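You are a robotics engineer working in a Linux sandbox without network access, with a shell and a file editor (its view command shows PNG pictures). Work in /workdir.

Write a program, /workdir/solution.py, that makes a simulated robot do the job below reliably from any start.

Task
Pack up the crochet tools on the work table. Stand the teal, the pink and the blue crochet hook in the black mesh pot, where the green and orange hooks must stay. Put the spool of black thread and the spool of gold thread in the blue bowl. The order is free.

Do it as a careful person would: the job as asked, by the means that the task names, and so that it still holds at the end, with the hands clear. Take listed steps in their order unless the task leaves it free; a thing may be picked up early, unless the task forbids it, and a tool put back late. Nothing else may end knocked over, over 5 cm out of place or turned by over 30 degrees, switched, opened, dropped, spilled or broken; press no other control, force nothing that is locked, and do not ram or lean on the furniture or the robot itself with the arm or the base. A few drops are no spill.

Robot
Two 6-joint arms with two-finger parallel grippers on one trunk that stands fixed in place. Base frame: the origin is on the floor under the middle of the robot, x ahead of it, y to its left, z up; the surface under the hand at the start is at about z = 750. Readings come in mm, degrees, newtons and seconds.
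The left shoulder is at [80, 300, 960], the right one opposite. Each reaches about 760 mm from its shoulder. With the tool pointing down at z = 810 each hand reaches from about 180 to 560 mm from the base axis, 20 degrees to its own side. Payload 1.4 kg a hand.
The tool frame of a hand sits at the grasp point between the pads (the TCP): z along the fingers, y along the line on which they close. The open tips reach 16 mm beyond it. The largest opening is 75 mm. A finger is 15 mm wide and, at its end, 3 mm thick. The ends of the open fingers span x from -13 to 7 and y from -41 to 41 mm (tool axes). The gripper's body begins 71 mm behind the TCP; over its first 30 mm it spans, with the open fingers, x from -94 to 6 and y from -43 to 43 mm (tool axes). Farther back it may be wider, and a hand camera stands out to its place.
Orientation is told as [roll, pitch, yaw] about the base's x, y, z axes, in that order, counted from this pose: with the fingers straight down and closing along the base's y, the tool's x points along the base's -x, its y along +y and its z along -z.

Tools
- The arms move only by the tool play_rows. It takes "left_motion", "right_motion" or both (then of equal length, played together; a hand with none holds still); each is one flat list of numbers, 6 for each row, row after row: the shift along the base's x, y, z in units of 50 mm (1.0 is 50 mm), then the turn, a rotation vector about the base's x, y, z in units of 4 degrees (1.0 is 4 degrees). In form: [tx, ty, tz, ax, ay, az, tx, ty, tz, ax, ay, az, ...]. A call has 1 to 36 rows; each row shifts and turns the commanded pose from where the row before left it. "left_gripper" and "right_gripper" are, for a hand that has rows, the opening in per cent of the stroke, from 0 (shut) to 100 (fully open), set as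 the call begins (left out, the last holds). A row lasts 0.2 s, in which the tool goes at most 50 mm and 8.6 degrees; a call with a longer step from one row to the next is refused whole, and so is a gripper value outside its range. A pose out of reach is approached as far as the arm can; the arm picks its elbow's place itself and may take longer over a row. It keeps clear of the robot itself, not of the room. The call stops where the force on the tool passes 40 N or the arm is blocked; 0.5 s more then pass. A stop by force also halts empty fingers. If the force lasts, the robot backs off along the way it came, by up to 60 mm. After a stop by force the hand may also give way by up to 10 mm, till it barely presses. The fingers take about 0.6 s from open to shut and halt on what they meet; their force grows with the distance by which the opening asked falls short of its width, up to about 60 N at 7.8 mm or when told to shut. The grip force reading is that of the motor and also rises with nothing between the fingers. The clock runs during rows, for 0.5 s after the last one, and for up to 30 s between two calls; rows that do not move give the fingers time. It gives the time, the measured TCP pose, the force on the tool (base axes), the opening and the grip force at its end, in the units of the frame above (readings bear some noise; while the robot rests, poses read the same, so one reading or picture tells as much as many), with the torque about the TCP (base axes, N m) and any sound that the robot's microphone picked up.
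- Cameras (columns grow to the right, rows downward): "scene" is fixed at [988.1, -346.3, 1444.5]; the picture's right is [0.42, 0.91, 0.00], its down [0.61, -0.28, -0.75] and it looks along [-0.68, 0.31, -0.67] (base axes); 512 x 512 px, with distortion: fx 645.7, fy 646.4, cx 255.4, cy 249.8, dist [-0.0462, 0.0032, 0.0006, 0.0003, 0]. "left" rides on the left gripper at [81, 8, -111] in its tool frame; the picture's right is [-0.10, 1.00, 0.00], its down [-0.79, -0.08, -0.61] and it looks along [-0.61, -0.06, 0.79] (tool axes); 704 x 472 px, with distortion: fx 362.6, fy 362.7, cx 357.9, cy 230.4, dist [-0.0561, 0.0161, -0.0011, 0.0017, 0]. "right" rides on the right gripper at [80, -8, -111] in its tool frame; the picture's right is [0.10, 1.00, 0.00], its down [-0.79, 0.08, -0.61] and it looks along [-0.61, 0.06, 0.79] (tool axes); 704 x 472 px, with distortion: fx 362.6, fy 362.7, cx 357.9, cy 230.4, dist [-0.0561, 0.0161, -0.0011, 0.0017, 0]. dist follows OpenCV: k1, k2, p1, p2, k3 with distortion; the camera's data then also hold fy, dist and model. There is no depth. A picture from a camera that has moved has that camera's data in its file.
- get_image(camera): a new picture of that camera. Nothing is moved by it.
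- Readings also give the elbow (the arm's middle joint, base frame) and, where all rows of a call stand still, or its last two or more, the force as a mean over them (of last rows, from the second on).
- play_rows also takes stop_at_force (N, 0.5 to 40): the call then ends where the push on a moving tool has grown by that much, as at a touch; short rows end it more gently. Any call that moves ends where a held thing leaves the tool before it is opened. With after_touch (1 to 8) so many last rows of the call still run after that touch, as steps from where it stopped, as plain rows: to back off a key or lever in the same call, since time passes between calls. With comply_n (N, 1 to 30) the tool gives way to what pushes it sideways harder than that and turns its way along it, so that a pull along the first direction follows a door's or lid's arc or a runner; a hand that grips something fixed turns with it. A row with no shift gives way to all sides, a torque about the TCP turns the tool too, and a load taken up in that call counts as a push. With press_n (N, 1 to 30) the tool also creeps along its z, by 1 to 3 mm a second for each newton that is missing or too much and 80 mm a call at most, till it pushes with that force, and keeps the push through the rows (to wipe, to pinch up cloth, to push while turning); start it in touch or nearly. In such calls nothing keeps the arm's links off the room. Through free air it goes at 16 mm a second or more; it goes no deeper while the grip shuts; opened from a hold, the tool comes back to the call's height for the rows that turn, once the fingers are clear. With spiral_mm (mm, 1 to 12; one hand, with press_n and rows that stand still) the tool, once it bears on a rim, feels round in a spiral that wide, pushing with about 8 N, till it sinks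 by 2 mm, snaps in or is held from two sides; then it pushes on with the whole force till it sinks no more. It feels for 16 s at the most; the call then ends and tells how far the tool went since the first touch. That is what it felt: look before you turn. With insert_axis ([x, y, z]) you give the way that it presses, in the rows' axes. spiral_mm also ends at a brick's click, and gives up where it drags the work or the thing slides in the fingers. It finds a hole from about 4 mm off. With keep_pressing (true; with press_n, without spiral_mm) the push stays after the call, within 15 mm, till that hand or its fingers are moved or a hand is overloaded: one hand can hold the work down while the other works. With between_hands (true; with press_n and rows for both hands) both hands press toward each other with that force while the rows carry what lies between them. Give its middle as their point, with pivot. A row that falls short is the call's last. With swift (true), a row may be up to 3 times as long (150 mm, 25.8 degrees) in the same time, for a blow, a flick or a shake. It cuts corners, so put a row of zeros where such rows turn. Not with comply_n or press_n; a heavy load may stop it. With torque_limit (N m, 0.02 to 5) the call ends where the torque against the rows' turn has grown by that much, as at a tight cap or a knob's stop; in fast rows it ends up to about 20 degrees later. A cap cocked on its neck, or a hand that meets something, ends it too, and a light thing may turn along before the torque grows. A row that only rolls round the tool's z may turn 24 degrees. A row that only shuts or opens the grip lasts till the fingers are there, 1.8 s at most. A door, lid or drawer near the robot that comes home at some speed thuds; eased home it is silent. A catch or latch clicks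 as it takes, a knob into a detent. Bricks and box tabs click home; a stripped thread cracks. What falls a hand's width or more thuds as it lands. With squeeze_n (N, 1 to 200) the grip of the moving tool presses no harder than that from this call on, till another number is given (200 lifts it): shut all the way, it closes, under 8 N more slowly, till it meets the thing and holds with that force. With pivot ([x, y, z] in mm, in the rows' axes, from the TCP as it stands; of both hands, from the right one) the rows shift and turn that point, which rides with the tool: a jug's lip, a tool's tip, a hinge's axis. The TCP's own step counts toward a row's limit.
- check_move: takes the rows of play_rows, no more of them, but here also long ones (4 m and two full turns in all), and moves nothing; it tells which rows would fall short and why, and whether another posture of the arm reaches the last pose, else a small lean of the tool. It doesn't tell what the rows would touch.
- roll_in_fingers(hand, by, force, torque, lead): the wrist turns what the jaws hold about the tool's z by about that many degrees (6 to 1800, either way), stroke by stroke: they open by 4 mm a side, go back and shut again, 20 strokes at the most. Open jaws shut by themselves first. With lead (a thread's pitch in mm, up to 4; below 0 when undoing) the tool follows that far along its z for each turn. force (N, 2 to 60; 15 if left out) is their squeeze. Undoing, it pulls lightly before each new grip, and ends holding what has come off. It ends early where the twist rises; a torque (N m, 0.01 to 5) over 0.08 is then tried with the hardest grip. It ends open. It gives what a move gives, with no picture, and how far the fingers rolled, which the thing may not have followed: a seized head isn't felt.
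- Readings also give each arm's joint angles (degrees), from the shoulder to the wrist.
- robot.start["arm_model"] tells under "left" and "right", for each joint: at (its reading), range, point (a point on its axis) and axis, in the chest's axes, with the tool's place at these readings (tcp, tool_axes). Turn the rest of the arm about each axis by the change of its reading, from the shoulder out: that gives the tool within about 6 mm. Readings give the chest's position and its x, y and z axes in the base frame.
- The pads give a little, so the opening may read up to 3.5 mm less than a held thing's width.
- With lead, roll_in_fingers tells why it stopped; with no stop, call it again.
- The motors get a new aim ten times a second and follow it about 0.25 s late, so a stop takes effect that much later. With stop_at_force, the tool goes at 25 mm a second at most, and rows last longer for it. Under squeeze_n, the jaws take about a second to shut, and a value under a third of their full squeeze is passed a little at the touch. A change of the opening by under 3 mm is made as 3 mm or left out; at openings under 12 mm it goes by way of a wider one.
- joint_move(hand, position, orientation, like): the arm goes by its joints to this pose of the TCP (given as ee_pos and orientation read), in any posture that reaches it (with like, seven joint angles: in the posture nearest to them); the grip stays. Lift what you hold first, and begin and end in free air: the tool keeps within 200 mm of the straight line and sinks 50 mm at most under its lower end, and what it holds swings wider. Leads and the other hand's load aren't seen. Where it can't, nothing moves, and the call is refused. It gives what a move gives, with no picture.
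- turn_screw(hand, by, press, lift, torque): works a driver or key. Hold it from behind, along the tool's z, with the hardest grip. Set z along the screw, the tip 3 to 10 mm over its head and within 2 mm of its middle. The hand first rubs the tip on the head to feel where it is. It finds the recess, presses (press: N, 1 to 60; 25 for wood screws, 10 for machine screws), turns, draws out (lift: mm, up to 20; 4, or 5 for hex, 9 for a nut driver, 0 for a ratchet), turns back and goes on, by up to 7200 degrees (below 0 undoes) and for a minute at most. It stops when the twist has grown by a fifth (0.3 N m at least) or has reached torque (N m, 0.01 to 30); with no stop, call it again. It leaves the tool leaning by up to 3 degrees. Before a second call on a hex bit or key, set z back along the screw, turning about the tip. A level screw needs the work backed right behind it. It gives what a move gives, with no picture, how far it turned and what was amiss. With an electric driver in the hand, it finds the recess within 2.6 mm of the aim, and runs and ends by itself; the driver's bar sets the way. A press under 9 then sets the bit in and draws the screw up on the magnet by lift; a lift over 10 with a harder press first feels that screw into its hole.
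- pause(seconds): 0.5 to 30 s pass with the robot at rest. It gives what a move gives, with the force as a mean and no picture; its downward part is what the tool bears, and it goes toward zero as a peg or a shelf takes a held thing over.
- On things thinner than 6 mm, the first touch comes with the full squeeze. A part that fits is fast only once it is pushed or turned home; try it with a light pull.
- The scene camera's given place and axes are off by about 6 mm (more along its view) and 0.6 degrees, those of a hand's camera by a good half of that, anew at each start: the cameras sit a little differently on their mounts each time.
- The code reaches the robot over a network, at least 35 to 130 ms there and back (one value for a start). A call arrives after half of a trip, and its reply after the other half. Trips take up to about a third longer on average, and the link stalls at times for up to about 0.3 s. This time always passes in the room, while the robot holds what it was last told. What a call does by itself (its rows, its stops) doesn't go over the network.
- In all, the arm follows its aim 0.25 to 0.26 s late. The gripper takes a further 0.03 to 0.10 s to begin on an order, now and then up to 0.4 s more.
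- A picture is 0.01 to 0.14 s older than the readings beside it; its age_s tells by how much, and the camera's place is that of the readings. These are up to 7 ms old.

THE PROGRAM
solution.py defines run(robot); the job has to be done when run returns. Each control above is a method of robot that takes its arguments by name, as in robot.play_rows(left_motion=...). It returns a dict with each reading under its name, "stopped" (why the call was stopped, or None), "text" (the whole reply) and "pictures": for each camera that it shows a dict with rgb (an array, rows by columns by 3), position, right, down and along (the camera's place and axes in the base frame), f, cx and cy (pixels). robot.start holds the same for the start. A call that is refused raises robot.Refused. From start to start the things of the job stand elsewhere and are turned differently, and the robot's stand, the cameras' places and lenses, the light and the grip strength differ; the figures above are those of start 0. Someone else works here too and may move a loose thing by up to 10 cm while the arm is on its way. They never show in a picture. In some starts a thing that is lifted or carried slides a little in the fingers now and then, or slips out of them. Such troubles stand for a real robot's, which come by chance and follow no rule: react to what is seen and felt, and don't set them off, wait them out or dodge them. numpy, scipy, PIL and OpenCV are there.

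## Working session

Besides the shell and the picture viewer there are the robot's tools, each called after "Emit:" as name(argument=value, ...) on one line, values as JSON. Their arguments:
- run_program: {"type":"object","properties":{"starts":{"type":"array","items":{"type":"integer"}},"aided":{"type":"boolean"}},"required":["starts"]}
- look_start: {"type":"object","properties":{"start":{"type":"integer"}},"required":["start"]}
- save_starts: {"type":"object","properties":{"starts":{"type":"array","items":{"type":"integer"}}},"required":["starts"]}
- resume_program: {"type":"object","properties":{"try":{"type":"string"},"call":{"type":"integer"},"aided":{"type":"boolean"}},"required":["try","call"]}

Start 0 reads:
clock: 0.0
left_ee_pos: [397.7, 302.7, 885.0]
left_orientation: [0.3, -0.1, 0.0]
left_wrist_force: [0.1, 0.7, 0.0]
left_torque: [0.03, 0.02, 0.04]
left_gripper_width: 75.1
left_grip_force: 0.0
left_joint angles: [-0.3, 26.8, 0.0, 93.2, 59.9, 90.3, -0.3]
left_elbow: [199.0, 301.0, 1195.9]
right_ee_pos: [396.8, -299.3, 884.4]
right_orientation: [-0.3, 0.0, 0.6]
right_wrist_force: [0.0, 0.0, 0.0]
right_torque: [0.01, 0.01, 0.02]
right_gripper_width: 75.1
right_grip_force: 0.0
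right_joint angles: [0.3, 26.8, 0.0, 93.3, 59.9, 90.3, -0.3]
right_elbow: [199.1, -298.9, 1196.1]
chest position: [0.0, -0.1, 960.1]
chest axes: [[1.0, 0.0, 0.0], [0.0, 1.0, 0.0], [0.0, 0.0, 1.0]]
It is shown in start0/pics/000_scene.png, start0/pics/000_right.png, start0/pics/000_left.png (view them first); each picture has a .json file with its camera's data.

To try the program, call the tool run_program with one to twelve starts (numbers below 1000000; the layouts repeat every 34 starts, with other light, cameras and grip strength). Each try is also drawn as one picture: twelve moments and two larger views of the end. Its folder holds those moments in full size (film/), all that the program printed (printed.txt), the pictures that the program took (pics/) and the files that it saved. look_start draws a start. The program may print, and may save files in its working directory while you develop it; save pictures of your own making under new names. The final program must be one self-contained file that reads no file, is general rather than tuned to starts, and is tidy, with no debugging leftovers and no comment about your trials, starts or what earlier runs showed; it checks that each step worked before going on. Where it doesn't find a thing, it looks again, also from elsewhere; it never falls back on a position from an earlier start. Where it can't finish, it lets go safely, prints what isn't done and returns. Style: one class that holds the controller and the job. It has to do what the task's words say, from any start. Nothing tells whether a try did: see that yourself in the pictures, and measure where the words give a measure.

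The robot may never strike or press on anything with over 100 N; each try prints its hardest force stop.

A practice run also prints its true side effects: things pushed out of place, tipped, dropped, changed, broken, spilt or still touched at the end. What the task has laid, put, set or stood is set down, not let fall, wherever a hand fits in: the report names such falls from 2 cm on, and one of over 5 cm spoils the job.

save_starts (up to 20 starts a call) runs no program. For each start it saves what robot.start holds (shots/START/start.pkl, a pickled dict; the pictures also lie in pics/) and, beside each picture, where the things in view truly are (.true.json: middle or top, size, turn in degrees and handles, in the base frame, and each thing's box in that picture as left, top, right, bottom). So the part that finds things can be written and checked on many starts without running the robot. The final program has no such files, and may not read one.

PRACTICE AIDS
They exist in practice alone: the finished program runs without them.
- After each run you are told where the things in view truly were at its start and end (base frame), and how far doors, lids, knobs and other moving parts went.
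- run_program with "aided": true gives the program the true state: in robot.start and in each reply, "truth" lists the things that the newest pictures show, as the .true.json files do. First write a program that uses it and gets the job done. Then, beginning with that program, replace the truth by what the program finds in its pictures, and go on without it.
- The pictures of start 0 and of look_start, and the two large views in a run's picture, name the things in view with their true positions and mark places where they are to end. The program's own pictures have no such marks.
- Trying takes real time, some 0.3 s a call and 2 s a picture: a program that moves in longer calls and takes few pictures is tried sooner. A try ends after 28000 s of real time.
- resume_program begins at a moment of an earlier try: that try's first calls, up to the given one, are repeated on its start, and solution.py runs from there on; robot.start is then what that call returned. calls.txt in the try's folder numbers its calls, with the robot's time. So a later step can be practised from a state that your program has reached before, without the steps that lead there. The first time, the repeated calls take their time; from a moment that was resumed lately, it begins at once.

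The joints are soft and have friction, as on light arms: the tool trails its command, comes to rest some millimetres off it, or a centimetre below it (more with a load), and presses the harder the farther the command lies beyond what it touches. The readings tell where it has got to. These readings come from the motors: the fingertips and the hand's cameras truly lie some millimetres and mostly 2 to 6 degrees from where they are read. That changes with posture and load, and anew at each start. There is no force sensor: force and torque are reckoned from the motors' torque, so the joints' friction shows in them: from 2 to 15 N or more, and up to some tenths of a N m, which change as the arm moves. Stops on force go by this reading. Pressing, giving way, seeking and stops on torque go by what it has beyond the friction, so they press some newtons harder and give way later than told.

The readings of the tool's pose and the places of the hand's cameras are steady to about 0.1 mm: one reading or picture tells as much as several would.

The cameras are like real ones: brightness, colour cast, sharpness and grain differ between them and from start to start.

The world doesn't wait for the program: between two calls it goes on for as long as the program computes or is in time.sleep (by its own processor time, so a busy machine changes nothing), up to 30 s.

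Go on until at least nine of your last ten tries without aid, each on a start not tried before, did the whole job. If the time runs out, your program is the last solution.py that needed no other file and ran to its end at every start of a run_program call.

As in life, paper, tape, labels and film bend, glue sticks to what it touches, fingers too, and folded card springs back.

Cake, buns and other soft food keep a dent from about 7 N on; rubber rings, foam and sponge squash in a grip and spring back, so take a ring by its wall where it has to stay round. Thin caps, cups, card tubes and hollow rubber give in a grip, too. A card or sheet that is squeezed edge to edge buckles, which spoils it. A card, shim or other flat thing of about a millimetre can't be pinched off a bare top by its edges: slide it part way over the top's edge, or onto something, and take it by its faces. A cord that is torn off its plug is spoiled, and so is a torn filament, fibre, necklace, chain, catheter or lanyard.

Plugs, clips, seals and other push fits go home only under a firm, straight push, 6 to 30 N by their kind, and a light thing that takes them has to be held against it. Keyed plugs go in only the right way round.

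```bash
cd /workdir && ls -laR . | head -50 && nproc && free -g && python3 -c "import numpy, scipy, cv2, PIL; print(numpy.__version__, scipy.__version__, cv2.__version__, PIL.__version__)"; python3 --version; for f in start0/pics/*.json; do echo $f; cat $f; echo; done
```

```text
.:
total 16
drwxr-xr-x  4 agent agent 4096 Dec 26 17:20 .
drwxr-xr-x 22 root  root  4096 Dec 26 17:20 ..
drwxr-xr-x  2 agent agent 4096 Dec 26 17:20 pics
drwxr-xr-x  3 agent agent 4096 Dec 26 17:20 start0

./pics:
total 8
drwxr-xr-x 2 agent agent 4096 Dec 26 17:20 .
drwxr-xr-x 4 agent agent 4096 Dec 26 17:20 ..

./start0:
total 12
drwxr-xr-x 3 agent agent 4096 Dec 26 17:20 .
drwxr-xr-x 4 agent agent 4096 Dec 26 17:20 ..
drwxr-xr-x 2 agent agent 4096 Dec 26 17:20 pics

./start0/pics:
total 1308
drwxr-xr-x 2 agent agent   4096 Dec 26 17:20 .
drwxr-xr-x 3 agent agent   4096 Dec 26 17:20 ..
-rw-r--r-- 1 agent agent    274 Jan  1  1970 000_left.json
-rw-r--r-- 1 agent agent 471639 Jan  1  1970 000_left.png
-rw-r--r-- 1 agent agent    276 Jan  1  1970 000_right.json
-rw-r--r-- 1 agent agent 404309 Jan  1  1970 000_right.png
-rw-r--r-- 1 agent agent    273 Jan  1  1970 000_scene.json
-rw-r--r-- 1 agent agent 435885 Jan  1  1970 000_scene.png
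2
               total        used        free      shared  buff/cache   available
Mem:               3           0           3           0           0           3
Swap:              0           0           0
2.3.5 1.16.1 4.12.0 12.3.0
Python 3.13.15
start0/pics/000_left.json
{"position": [317.1, 310.1, 996.1], "right": [0.0962, 0.9953, 0.0044], "down": [0.7854, -0.0786, 0.614], "along": [0.6115, -0.0556, -0.7893], "f": 362.6, "cx": 357.9, "cy": 230.4, "fy": 362.7, "dist": [-0.0561, 0.0161, -0.0011, 0.0017, 0], "model": "radial", "age_s": 0.112}
start0/pics/000_right.json
{"position": [316.6, -307.5, 996.2], "right": [-0.1086, 0.9941, -0.0054], "down": [0.7862, 0.0893, 0.6115], "along": [0.6084, 0.0622, -0.7912], "f": 362.6, "cx": 357.9, "cy": 230.4, "fy": 362.7, "dist": [-0.0561, 0.0161, -0.0011, 0.0017, 0], "model": "radial", "age_s": 0.115}
start0/pics/000_scene.json
{"position": [988.1, -346.3, 1444.5], "right": [0.4169, 0.9089, 0.0], "down": [0.6054, -0.2777, -0.7459], "along": [-0.6779, 0.311, -0.6661], "f": 645.7, "cx": 255.4, "cy": 249.8, "fy": 646.4, "dist": [-0.0462, 0.0032, 0.0006, 0.0003, 0], "model": "radial", "age_s": 0.096}
```

View /workdir/start0/pics/000_scene.png

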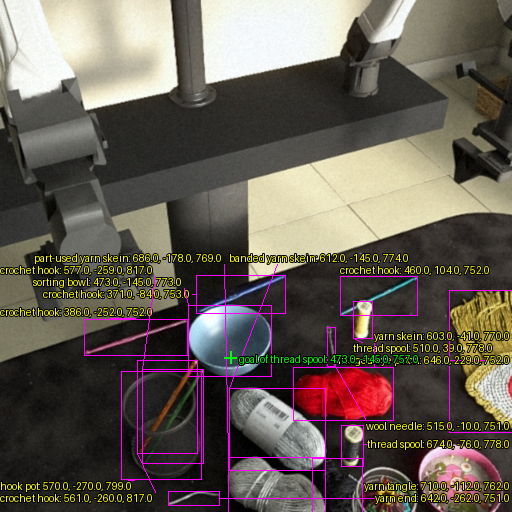

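View /workdir/start0/pics/000_right.png

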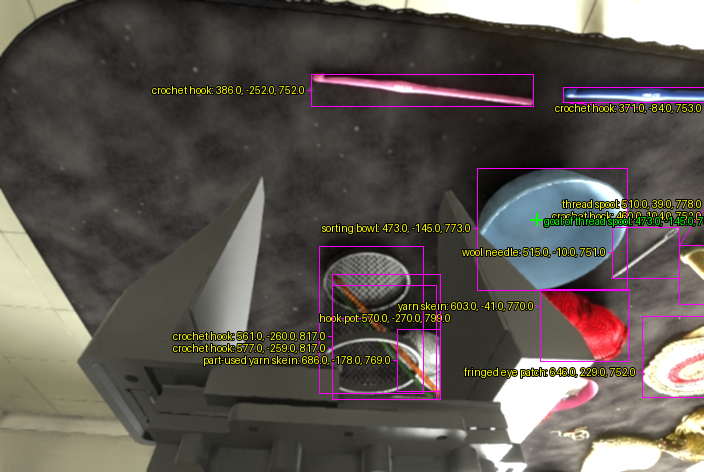

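View /workdir/start0/pics/000_left.png

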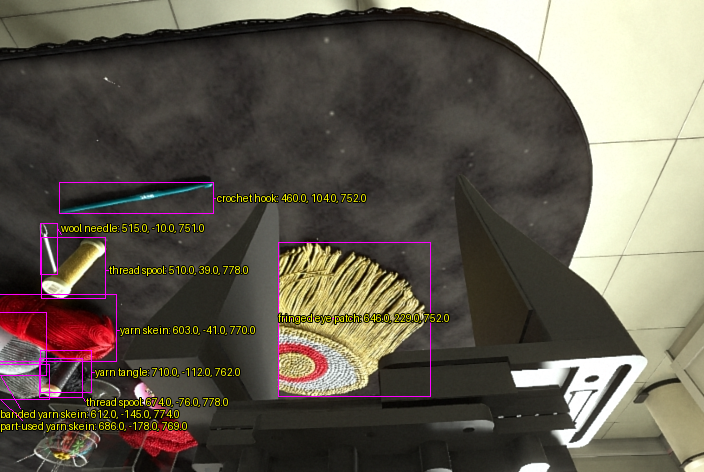

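Emit:
save_starts(starts=[0,1,2,3,4,5,6,7,8,9,10,11,12,13,14,15,16,17,18,19])

```text
shots/0: start.pkl, pics/000_scene.true.json, pics/000_right.true.json, pics/000_left.true.json
shots/1: start.pkl, pics/000_scene.true.json, pics/000_right.true.json, pics/000_left.true.json
shots/2: start.pkl, pics/000_scene.true.json, pics/000_right.true.json, pics/000_left.true.json
shots/3: start.pkl, pics/000_scene.true.json, pics/000_right.true.json, pics/000_left.true.json
shots/4: start.pkl, pics/000_scene.true.json, pics/000_right.true.json, pics/000_left.true.json
shots/5: start.pkl, pics/000_scene.true.json, pics/000_right.true.json, pics/000_left.true.json
shots/6: start.pkl, pics/000_scene.true.json, pics/000_right.true.json, pics/000_left.true.json
shots/7: start.pkl, pics/000_scene.true.json, pics/000_right.true.json, pics/000_left.true.json
shots/8: start.pkl, pics/000_scene.true.json, pics/000_right.true.json, pics/000_left.true.json
shots/9: start.pkl, pics/000_scene.true.json, pics/000_right.true.json, pics/000_left.true.json
shots/10: start.pkl, pics/000_scene.true.json, pics/000_right.true.json, pics/000_left.true.json
shots/11: start.pkl, pics/000_scene.true.json, pics/000_right.true.json, pics/000_left.true.json
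shots/12: start.pkl, pics/000_scene.true.json, pics/000_right.true.json, pics/000_left.true.json
shots/13: start.pkl, pics/000_scene.true.json, pics/000_right.true.json, pics/000_left.true.json
shots/14: start.pkl, pics/000_scene.true.json, pics/000_right.true.json, pics/000_left.true.json
shots/15: start.pkl, pics/000_scene.true.json, pics/000_right.true.json, pics/000_left.true.json
shots/16: start.pkl, pics/000_scene.true.json, pics/000_right.true.json, pics/000_left.true.json
shots/17: start.pkl, pics/000_scene.true.json, pics/000_right.true.json, pics/000_left.true.json
shots/18: start.pkl, pics/000_scene.true.json, pics/000_right.true.json, pics/000_left.true.json
shots/19: start.pkl, pics/000_scene.true.json, pics/000_right.true.json, pics/000_left.true.json
```

```bash
cd /workdir && ls shots/0 shots/0/pics && cat shots/0/pics/000_scene.true.json && python3 -c "
import pickle
s=pickle.load(open('shots/0/start.pkl','rb'))
for k,v in s.items():
    if k=='pictures':
        for c,p in v.items(): print(c,{a:(b if a!='rgb' else b.shape) for a,b in p.items()})
    else: print(k,repr(v))
"
```

```text
shots/0:
pics
start.pkl

shots/0/pics:
000_left.json
000_left.png
000_left.true.json
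000_right.json
000_right.png
000_right.true.json
000_scene.json
000_scene.png
000_scene.true.json
{"time_s": 0.0, "things": [{"name": "crochet hook", "centre": [460.0, 104.0, 752.0], "size": [148.0, 6.0, 4.0], "yaw": 97.0, "tilt": 0, "foot_top_z": [750.0, 754.0], "box": [340, 276, 417, 315]}, {"name": "hook pot", "centre": [570.0, -270.0, 799.0], "size": [80.0, 80.0, 98.0], "yaw": 0.0, "tilt": 0, "foot_top_z": [750.0, 848.0], "box": [121, 371, 201, 479]}, {"name": "crochet hook", "centre": [386.0, -252.0, 752.0], "size": [150.0, 7.0, 4.0], "yaw": -90.0, "tilt": 0, "foot_top_z": [750.0, 754.0], "box": [84, 319, 187, 355]}, {"name": "crochet hook", "centre": [371.0, -84.0, 753.0], "size": [150.0, 9.0, 6.0], "yaw": -85.0, "tilt": 0, "foot_top_z": [750.0, 756.0], "box": [196, 275, 285, 313]}, {"name": "thread spool", "centre": [674.0, -76.0, 778.0], "size": [20.0, 20.0, 56.0], "yaw": 114.0, "tilt": 0, "foot_top_z": [750.0, 806.0], "box": [341, 425, 363, 466]}, {"name": "sorting bowl", "centre": [473.0, -145.0, 773.0], "size": [110.0, 107.0, 46.0], "yaw": 93.0, "tilt": 0, "foot_top_z": [750.0, 796.0], "box": [188, 305, 271, 376]}, {"name": "thread spool", "centre": [510.0, 39.0, 778.0], "size": [20.0, 20.0, 56.0], "yaw": 123.0, "tilt": 0, "foot_top_z": [750.0, 806.0], "box": [353, 301, 372, 338]}, {"name": "crochet hook", "centre": [561.0, -260.0, 817.0], "size": [150.0, 7.0, 5.0], "yaw": 95.0, "tilt": 55, "foot_top_z": [754.0, 880.0], "box": [137, 360, 197, 453]}, {"name": "crochet hook", "centre": [577.0, -259.0, 817.0], "size": [150.0, 6.0, 4.0], "yaw": 96.0, "tilt": 55, "foot_top_z": [754.0, 879.0], "box": [142, 369, 203, 463]}, {"name": "yarn end", "centre": [642.0, -262.0, 751.0], "corners": [[652.0, -235.0, 751.0], [639.0, -291.0, 751.0], [639.0, -291.0, 751.0], [652.0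, -235.0, 751.0]], "top_z": 751.0, "box": [168, 491, 219, 505]}, {"name": "banded yarn skein", "centre": [612.0, -145.0, 774.0], "corners": [[656.0, -104.0, 772.0], [552.0, -159.0, 777.0], [569.0, -186.0, 775.0], [674.0, -127.0, 773.0]], "top_z": 801.0, "box": [229, 388, 325, 470]}, {"name": "fringed eye patch", "centre": [646.0, 229.0, 752.0], "corners": [[609.0, 354.0, 752.0], [514.0, 241.0, 752.0], [663.0, 107.0, 752.0], [776.0, 245.0, 752.0]], "top_z": 752.0, "own_corners": [[531.0, 176.0, 752.0], [728.0, 124.0, 752.0], [765.0, 266.0, 752.0], [573.0, 341.0, 752.0]], "lies_open": 1.0, "box": [449, 290, 520, 432]}, {"name": "part-used yarn skein", "centre": [686.0, -178.0, 769.0], "corners": [[706.0, -138.0, 767.0], [637.0, -195.0, 770.0], [667.0, -223.0, 774.0], [734.0, -156.0, 774.0]], "top_z": 790.0, "box": [228, 457, 325, 515]}, {"name": "wool needle", "centre": [515.0, -10.0, 751.0], "size": [72.0, 5.0, 3.0], "yaw": 158.0, "tilt": 0, "foot_top_z": [750.0, 753.0], "box": [327, 327, 335, 366]}, {"name": "yarn skein", "centre": [603.0, -41.0, 770.0], "corners": [[606.0, 10.0, 776.0], [564.0, -89.0, 764.0], [592.0, -101.0, 764.0], [646.0, -14.0, 775.0]], "top_z": 795.0, "box": [293, 367, 393, 420]}, {"name": "yarn tangle", "centre": [710.0, -112.0, 762.0], "corners": [[726.0, -95.0, 764.0], [677.0, -102.0, 761.0], [677.0, -123.0, 761.0], [738.0, -113.0, 764.0]], "top_z": 774.0, "box": [312, 458, 362, 515]}]}stopped None
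text 'clock: 0.0\nleft_ee_pos: [397.7, 302.7, 885.0]\nleft_orientation: [0.3, -0.1, 0.0]\nleft_wrist_force: [0.1, 0.7, 0.0]\nleft_torque: [0.03, 0.02, 0.04]\nleft_gripper_width: 75.1\nleft_grip_force: 0.0\nleft_joint angles: [-0.3, 26.8, 0.0, 93.2, 59.9, 90.3, -0.3]\nleft_elbow: [199.0, 301.0, 1195.9]\nright_ee_pos: [396.8, -299.3, 884.4]\nright_orientation: [-0.3, 0.0, 0.6]\nright_wrist_force: [0.0, 0.0, 0.0]\nright_torque: [0.01, 0.01, 0.02]\nright_gripper_width: 75.1\nright_grip_force: 0.0\nright_joint angles: [0.3, 26.8, 0.0, 93.3, 59.9, 90.3, -0.3]\nright_elbow: [199.1, -298.9, 1196.1]\nchest position: [0.0, -0.1, 960.1]\nchest axes: [[1.0, 0.0, 0.0], [0.0, 1.0, 0.0], [0.0, 0.0, 1.0]]'
clock 0.0
left_ee_pos [397.7, 302.7, 885.0]
left_orientation [0.3, -0.1, 0.0]
left_wrist_force [0.1, 0.7, 0.0]
left_torque [0.03, 0.02, 0.04]
left_gripper_width 75.1
left_grip_force 0.0
left_joint angles [-0.3, 26.8, 0.0, 93.2, 59.9, 90.3, -0.3]
left_elbow [199.0, 301.0, 1195.9]
right_ee_pos [396.8, -299.3, 884.4]
right_orientation [-0.3, 0.0, 0.6]
right_wrist_force [0.0, 0.0, 0.0]
right_torque [0.01, 0.01, 0.02]
right_gripper_width 75.1
right_grip_force 0.0
right_joint angles [0.3, 26.8, 0.0, 93.3, 59.9, 90.3, -0.3]
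right_elbow [199.1, -298.9, 1196.1]
chest position [0.0, -0.1, 960.1]
chest axes [[1.0, 0.0, 0.0], [0.0, 1.0, 0.0], [0.0, 0.0, 1.0]]
scene {'position': array([ 988.1, -346.3, 1444.5]), 'right': array([0.4169, 0.9089, 0.    ]), 'down': array([ 0.6054, -0.2777, -0.7459]), 'along': array([-0.6779,  0.311 , -0.6661]), 'f': 645.7, 'cx': 255.4, 'cy': 249.8, 'fy': 646.4, 'dist': array([-0.0462,  0.0032,  0.0006,  0.0003,  0.    ]), 'model': 'radial', 'age_s': 0.096, 'rgb': (512, 512, 3)}
right {'position': array([ 316.6, -307.5,  996.2]), 'right': array([-0.1086,  0.9941, -0.0054]), 'down': array([0.7862, 0.0893, 0.6115]), 'along': array([ 0.6084,  0.0622, -0.7912]), 'f': 362.6, 'cx': 357.9, 'cy': 230.4, 'fy': 362.7, 'dist': array([-0.0561,  0.0161, -0.0011,  0.0017,  0.    ]), 'model': 'radial', 'age_s': 0.115, 'rgb': (472, 704, 3)}
left {'position': array([317.1, 310.1, 996.1]), 'right': array([0.0962, 0.9953, 0.0044]), 'down': array([ 0.7854, -0.0786,  0.614 ]), 'along': array([ 0.6115, -0.0556, -0.7893]), 'f': 362.6, 'cx': 357.9, 'cy': 230.4, 'fy': 362.7, 'dist': array([-0.0561,  0.0161, -0.0011,  0.0017,  0.    ]), 'model': 'radial', 'age_s': 0.112, 'rgb': (472, 704, 3)}
arm_model {'left': {'at': [-0.29, 26.77, 0.0, 93.22, 59.85, 90.27, -0.29], 'range': [[-148.0, 173.0], [-88.0, 118.0], [0.0, 0.0], [2.0, 175.0], [-88.0, 88.0], [2.0, 178.0], [-118.0, 118.0]], 'point': [[60.0, 300.0, -40.9], [80.0, 300.1, 0.0], [80.0, 300.1, 0.0], [198.9, 300.7, 235.7], [441.1, 301.9, 165.2], [480.8, 302.1, 91.3], [441.4, 302.1, 55.9]], 'axis': [[0.0, 0.0, -1.0], [-0.005, 1.0, 0.0], [0.0, 0.0, 0.0], [-0.005, 1.0, 0.0], [-0.005, 1.0, 0.0], [1.0, 0.005, 0.0026], [-0.0026, -0.0048, 1.0]], 'slides': [False, False, False, False, False, False, False], 'tcp': [397.7, 302.7, -75.2], 'tool_axes': [[-1.0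, 0.0001, -0.0026], [0.0001, 1.0, 0.0048], [0.0026, 0.0048, -1.0]]}, 'right': {'at': [0.3, 26.81, 0.0, 93.28, 59.94, 90.28, -0.26], 'range': [[-148.0, 173.0], [-88.0, 118.0], [0.0, 0.0], [2.0, 175.0], [-88.0, 88.0], [2.0, 178.0], [-118.0, 118.0]], 'point': [[60.0, -300.0, -40.9], [80.0, -299.9, 0.0], [80.0, -299.9, 0.0], [199.1, -299.2, 235.6], [441.1, -298.0, 164.7], [480.6, -297.8, 90.7], [441.1, -298.2, 55.5]], 'axis': [[0.0, 0.0, 1.0], [-0.0053, 1.0, 0.0], [0.0, 0.0, 0.0], [-0.0053, 1.0, 0.0], [-0.0053, 1.0, 0.0], [-1.0, -0.0053, 0.0004], [-0.0003, -0.0049, -1.0]], 'slides': [False, False, False, False, False, False, False], 'tcp': [397.0, -299.2, -75.5], 'tool_axes': [[-1.0, -0.0099, 0.0004], [-0.0099, 0.9999, -0.0049], [-0.0003, -0.0049, -1.0]]}}
```

Emit:
save_starts(starts=[20,21,22,23,24,25,26,27,28,29,30,31,32,33,34,35,36,37,38,39])

```text
shots/20: start.pkl, pics/000_scene.true.json, pics/000_right.true.json, pics/000_left.true.json
shots/21: start.pkl, pics/000_scene.true.json, pics/000_right.true.json, pics/000_left.true.json
shots/22: start.pkl, pics/000_scene.true.json, pics/000_right.true.json, pics/000_left.true.json
shots/23: start.pkl, pics/000_scene.true.json, pics/000_right.true.json, pics/000_left.true.json
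shots/24: start.pkl, pics/000_scene.true.json, pics/000_right.true.json, pics/000_left.true.json
shots/25: start.pkl, pics/000_scene.true.json, pics/000_right.true.json, pics/000_left.true.json
shots/26: start.pkl, pics/000_scene.true.json, pics/000_right.true.json, pics/000_left.true.json
shots/27: start.pkl, pics/000_scene.true.json, pics/000_right.true.json, pics/000_left.true.json
shots/28: start.pkl, pics/000_scene.true.json, pics/000_right.true.json, pics/000_left.true.json
shots/29: start.pkl, pics/000_scene.true.json, pics/000_right.true.json, pics/000_left.true.json
shots/30: start.pkl, pics/000_scene.true.json, pics/000_right.true.json, pics/000_left.true.json
shots/31: start.pkl, pics/000_scene.true.json, pics/000_right.true.json, pics/000_left.true.json
shots/32: start.pkl, pics/000_scene.true.json, pics/000_right.true.json, pics/000_left.true.json
shots/33: start.pkl, pics/000_scene.true.json, pics/000_right.true.json, pics/000_left.true.json
shots/34: start.pkl, pics/000_scene.true.json, pics/000_right.true.json, pics/000_left.true.json
shots/35: start.pkl, pics/000_scene.true.json, pics/000_right.true.json, pics/000_left.true.json
shots/36: start.pkl, pics/000_scene.true.json, pics/000_right.true.json, pics/000_left.true.json
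shots/37: start.pkl, pics/000_scene.true.json, pics/000_right.true.json, pics/000_left.true.json
shots/38: start.pkl, pics/000_scene.true.json, pics/000_right.true.json, pics/000_left.true.json
shots/39: start.pkl, pics/000_scene.true.json, pics/000_right.true.json, pics/000_left.true.json
```

```bash
cd /workdir && mkdir -p dev && cat > dev/mont.py <<'E'
import pickle,sys,cv2,numpy as np
def load(s): return pickle.load(open(f'/workdir/shots/{s}/start.pkl','rb'))
if __name__=='__main__':
    for k,rng in enumerate([range(0,9),range(9,18)]):
        ims=[]
        for s in rng:
            im=load(s)['pictures']['scene']['rgb'].copy()
            cv2.putText(im,str(s),(5,25),0,0.9,(255,0,0),2)
            ims.append(im)
        M=np.vstack([np.hstack(ims[i:i+3]) for i in range(0,9,3)])
        cv2.imwrite(f'dev/m{k}.png',M[...,::-1])
E
python3 dev/mont.py
```

```text
(no output)
```

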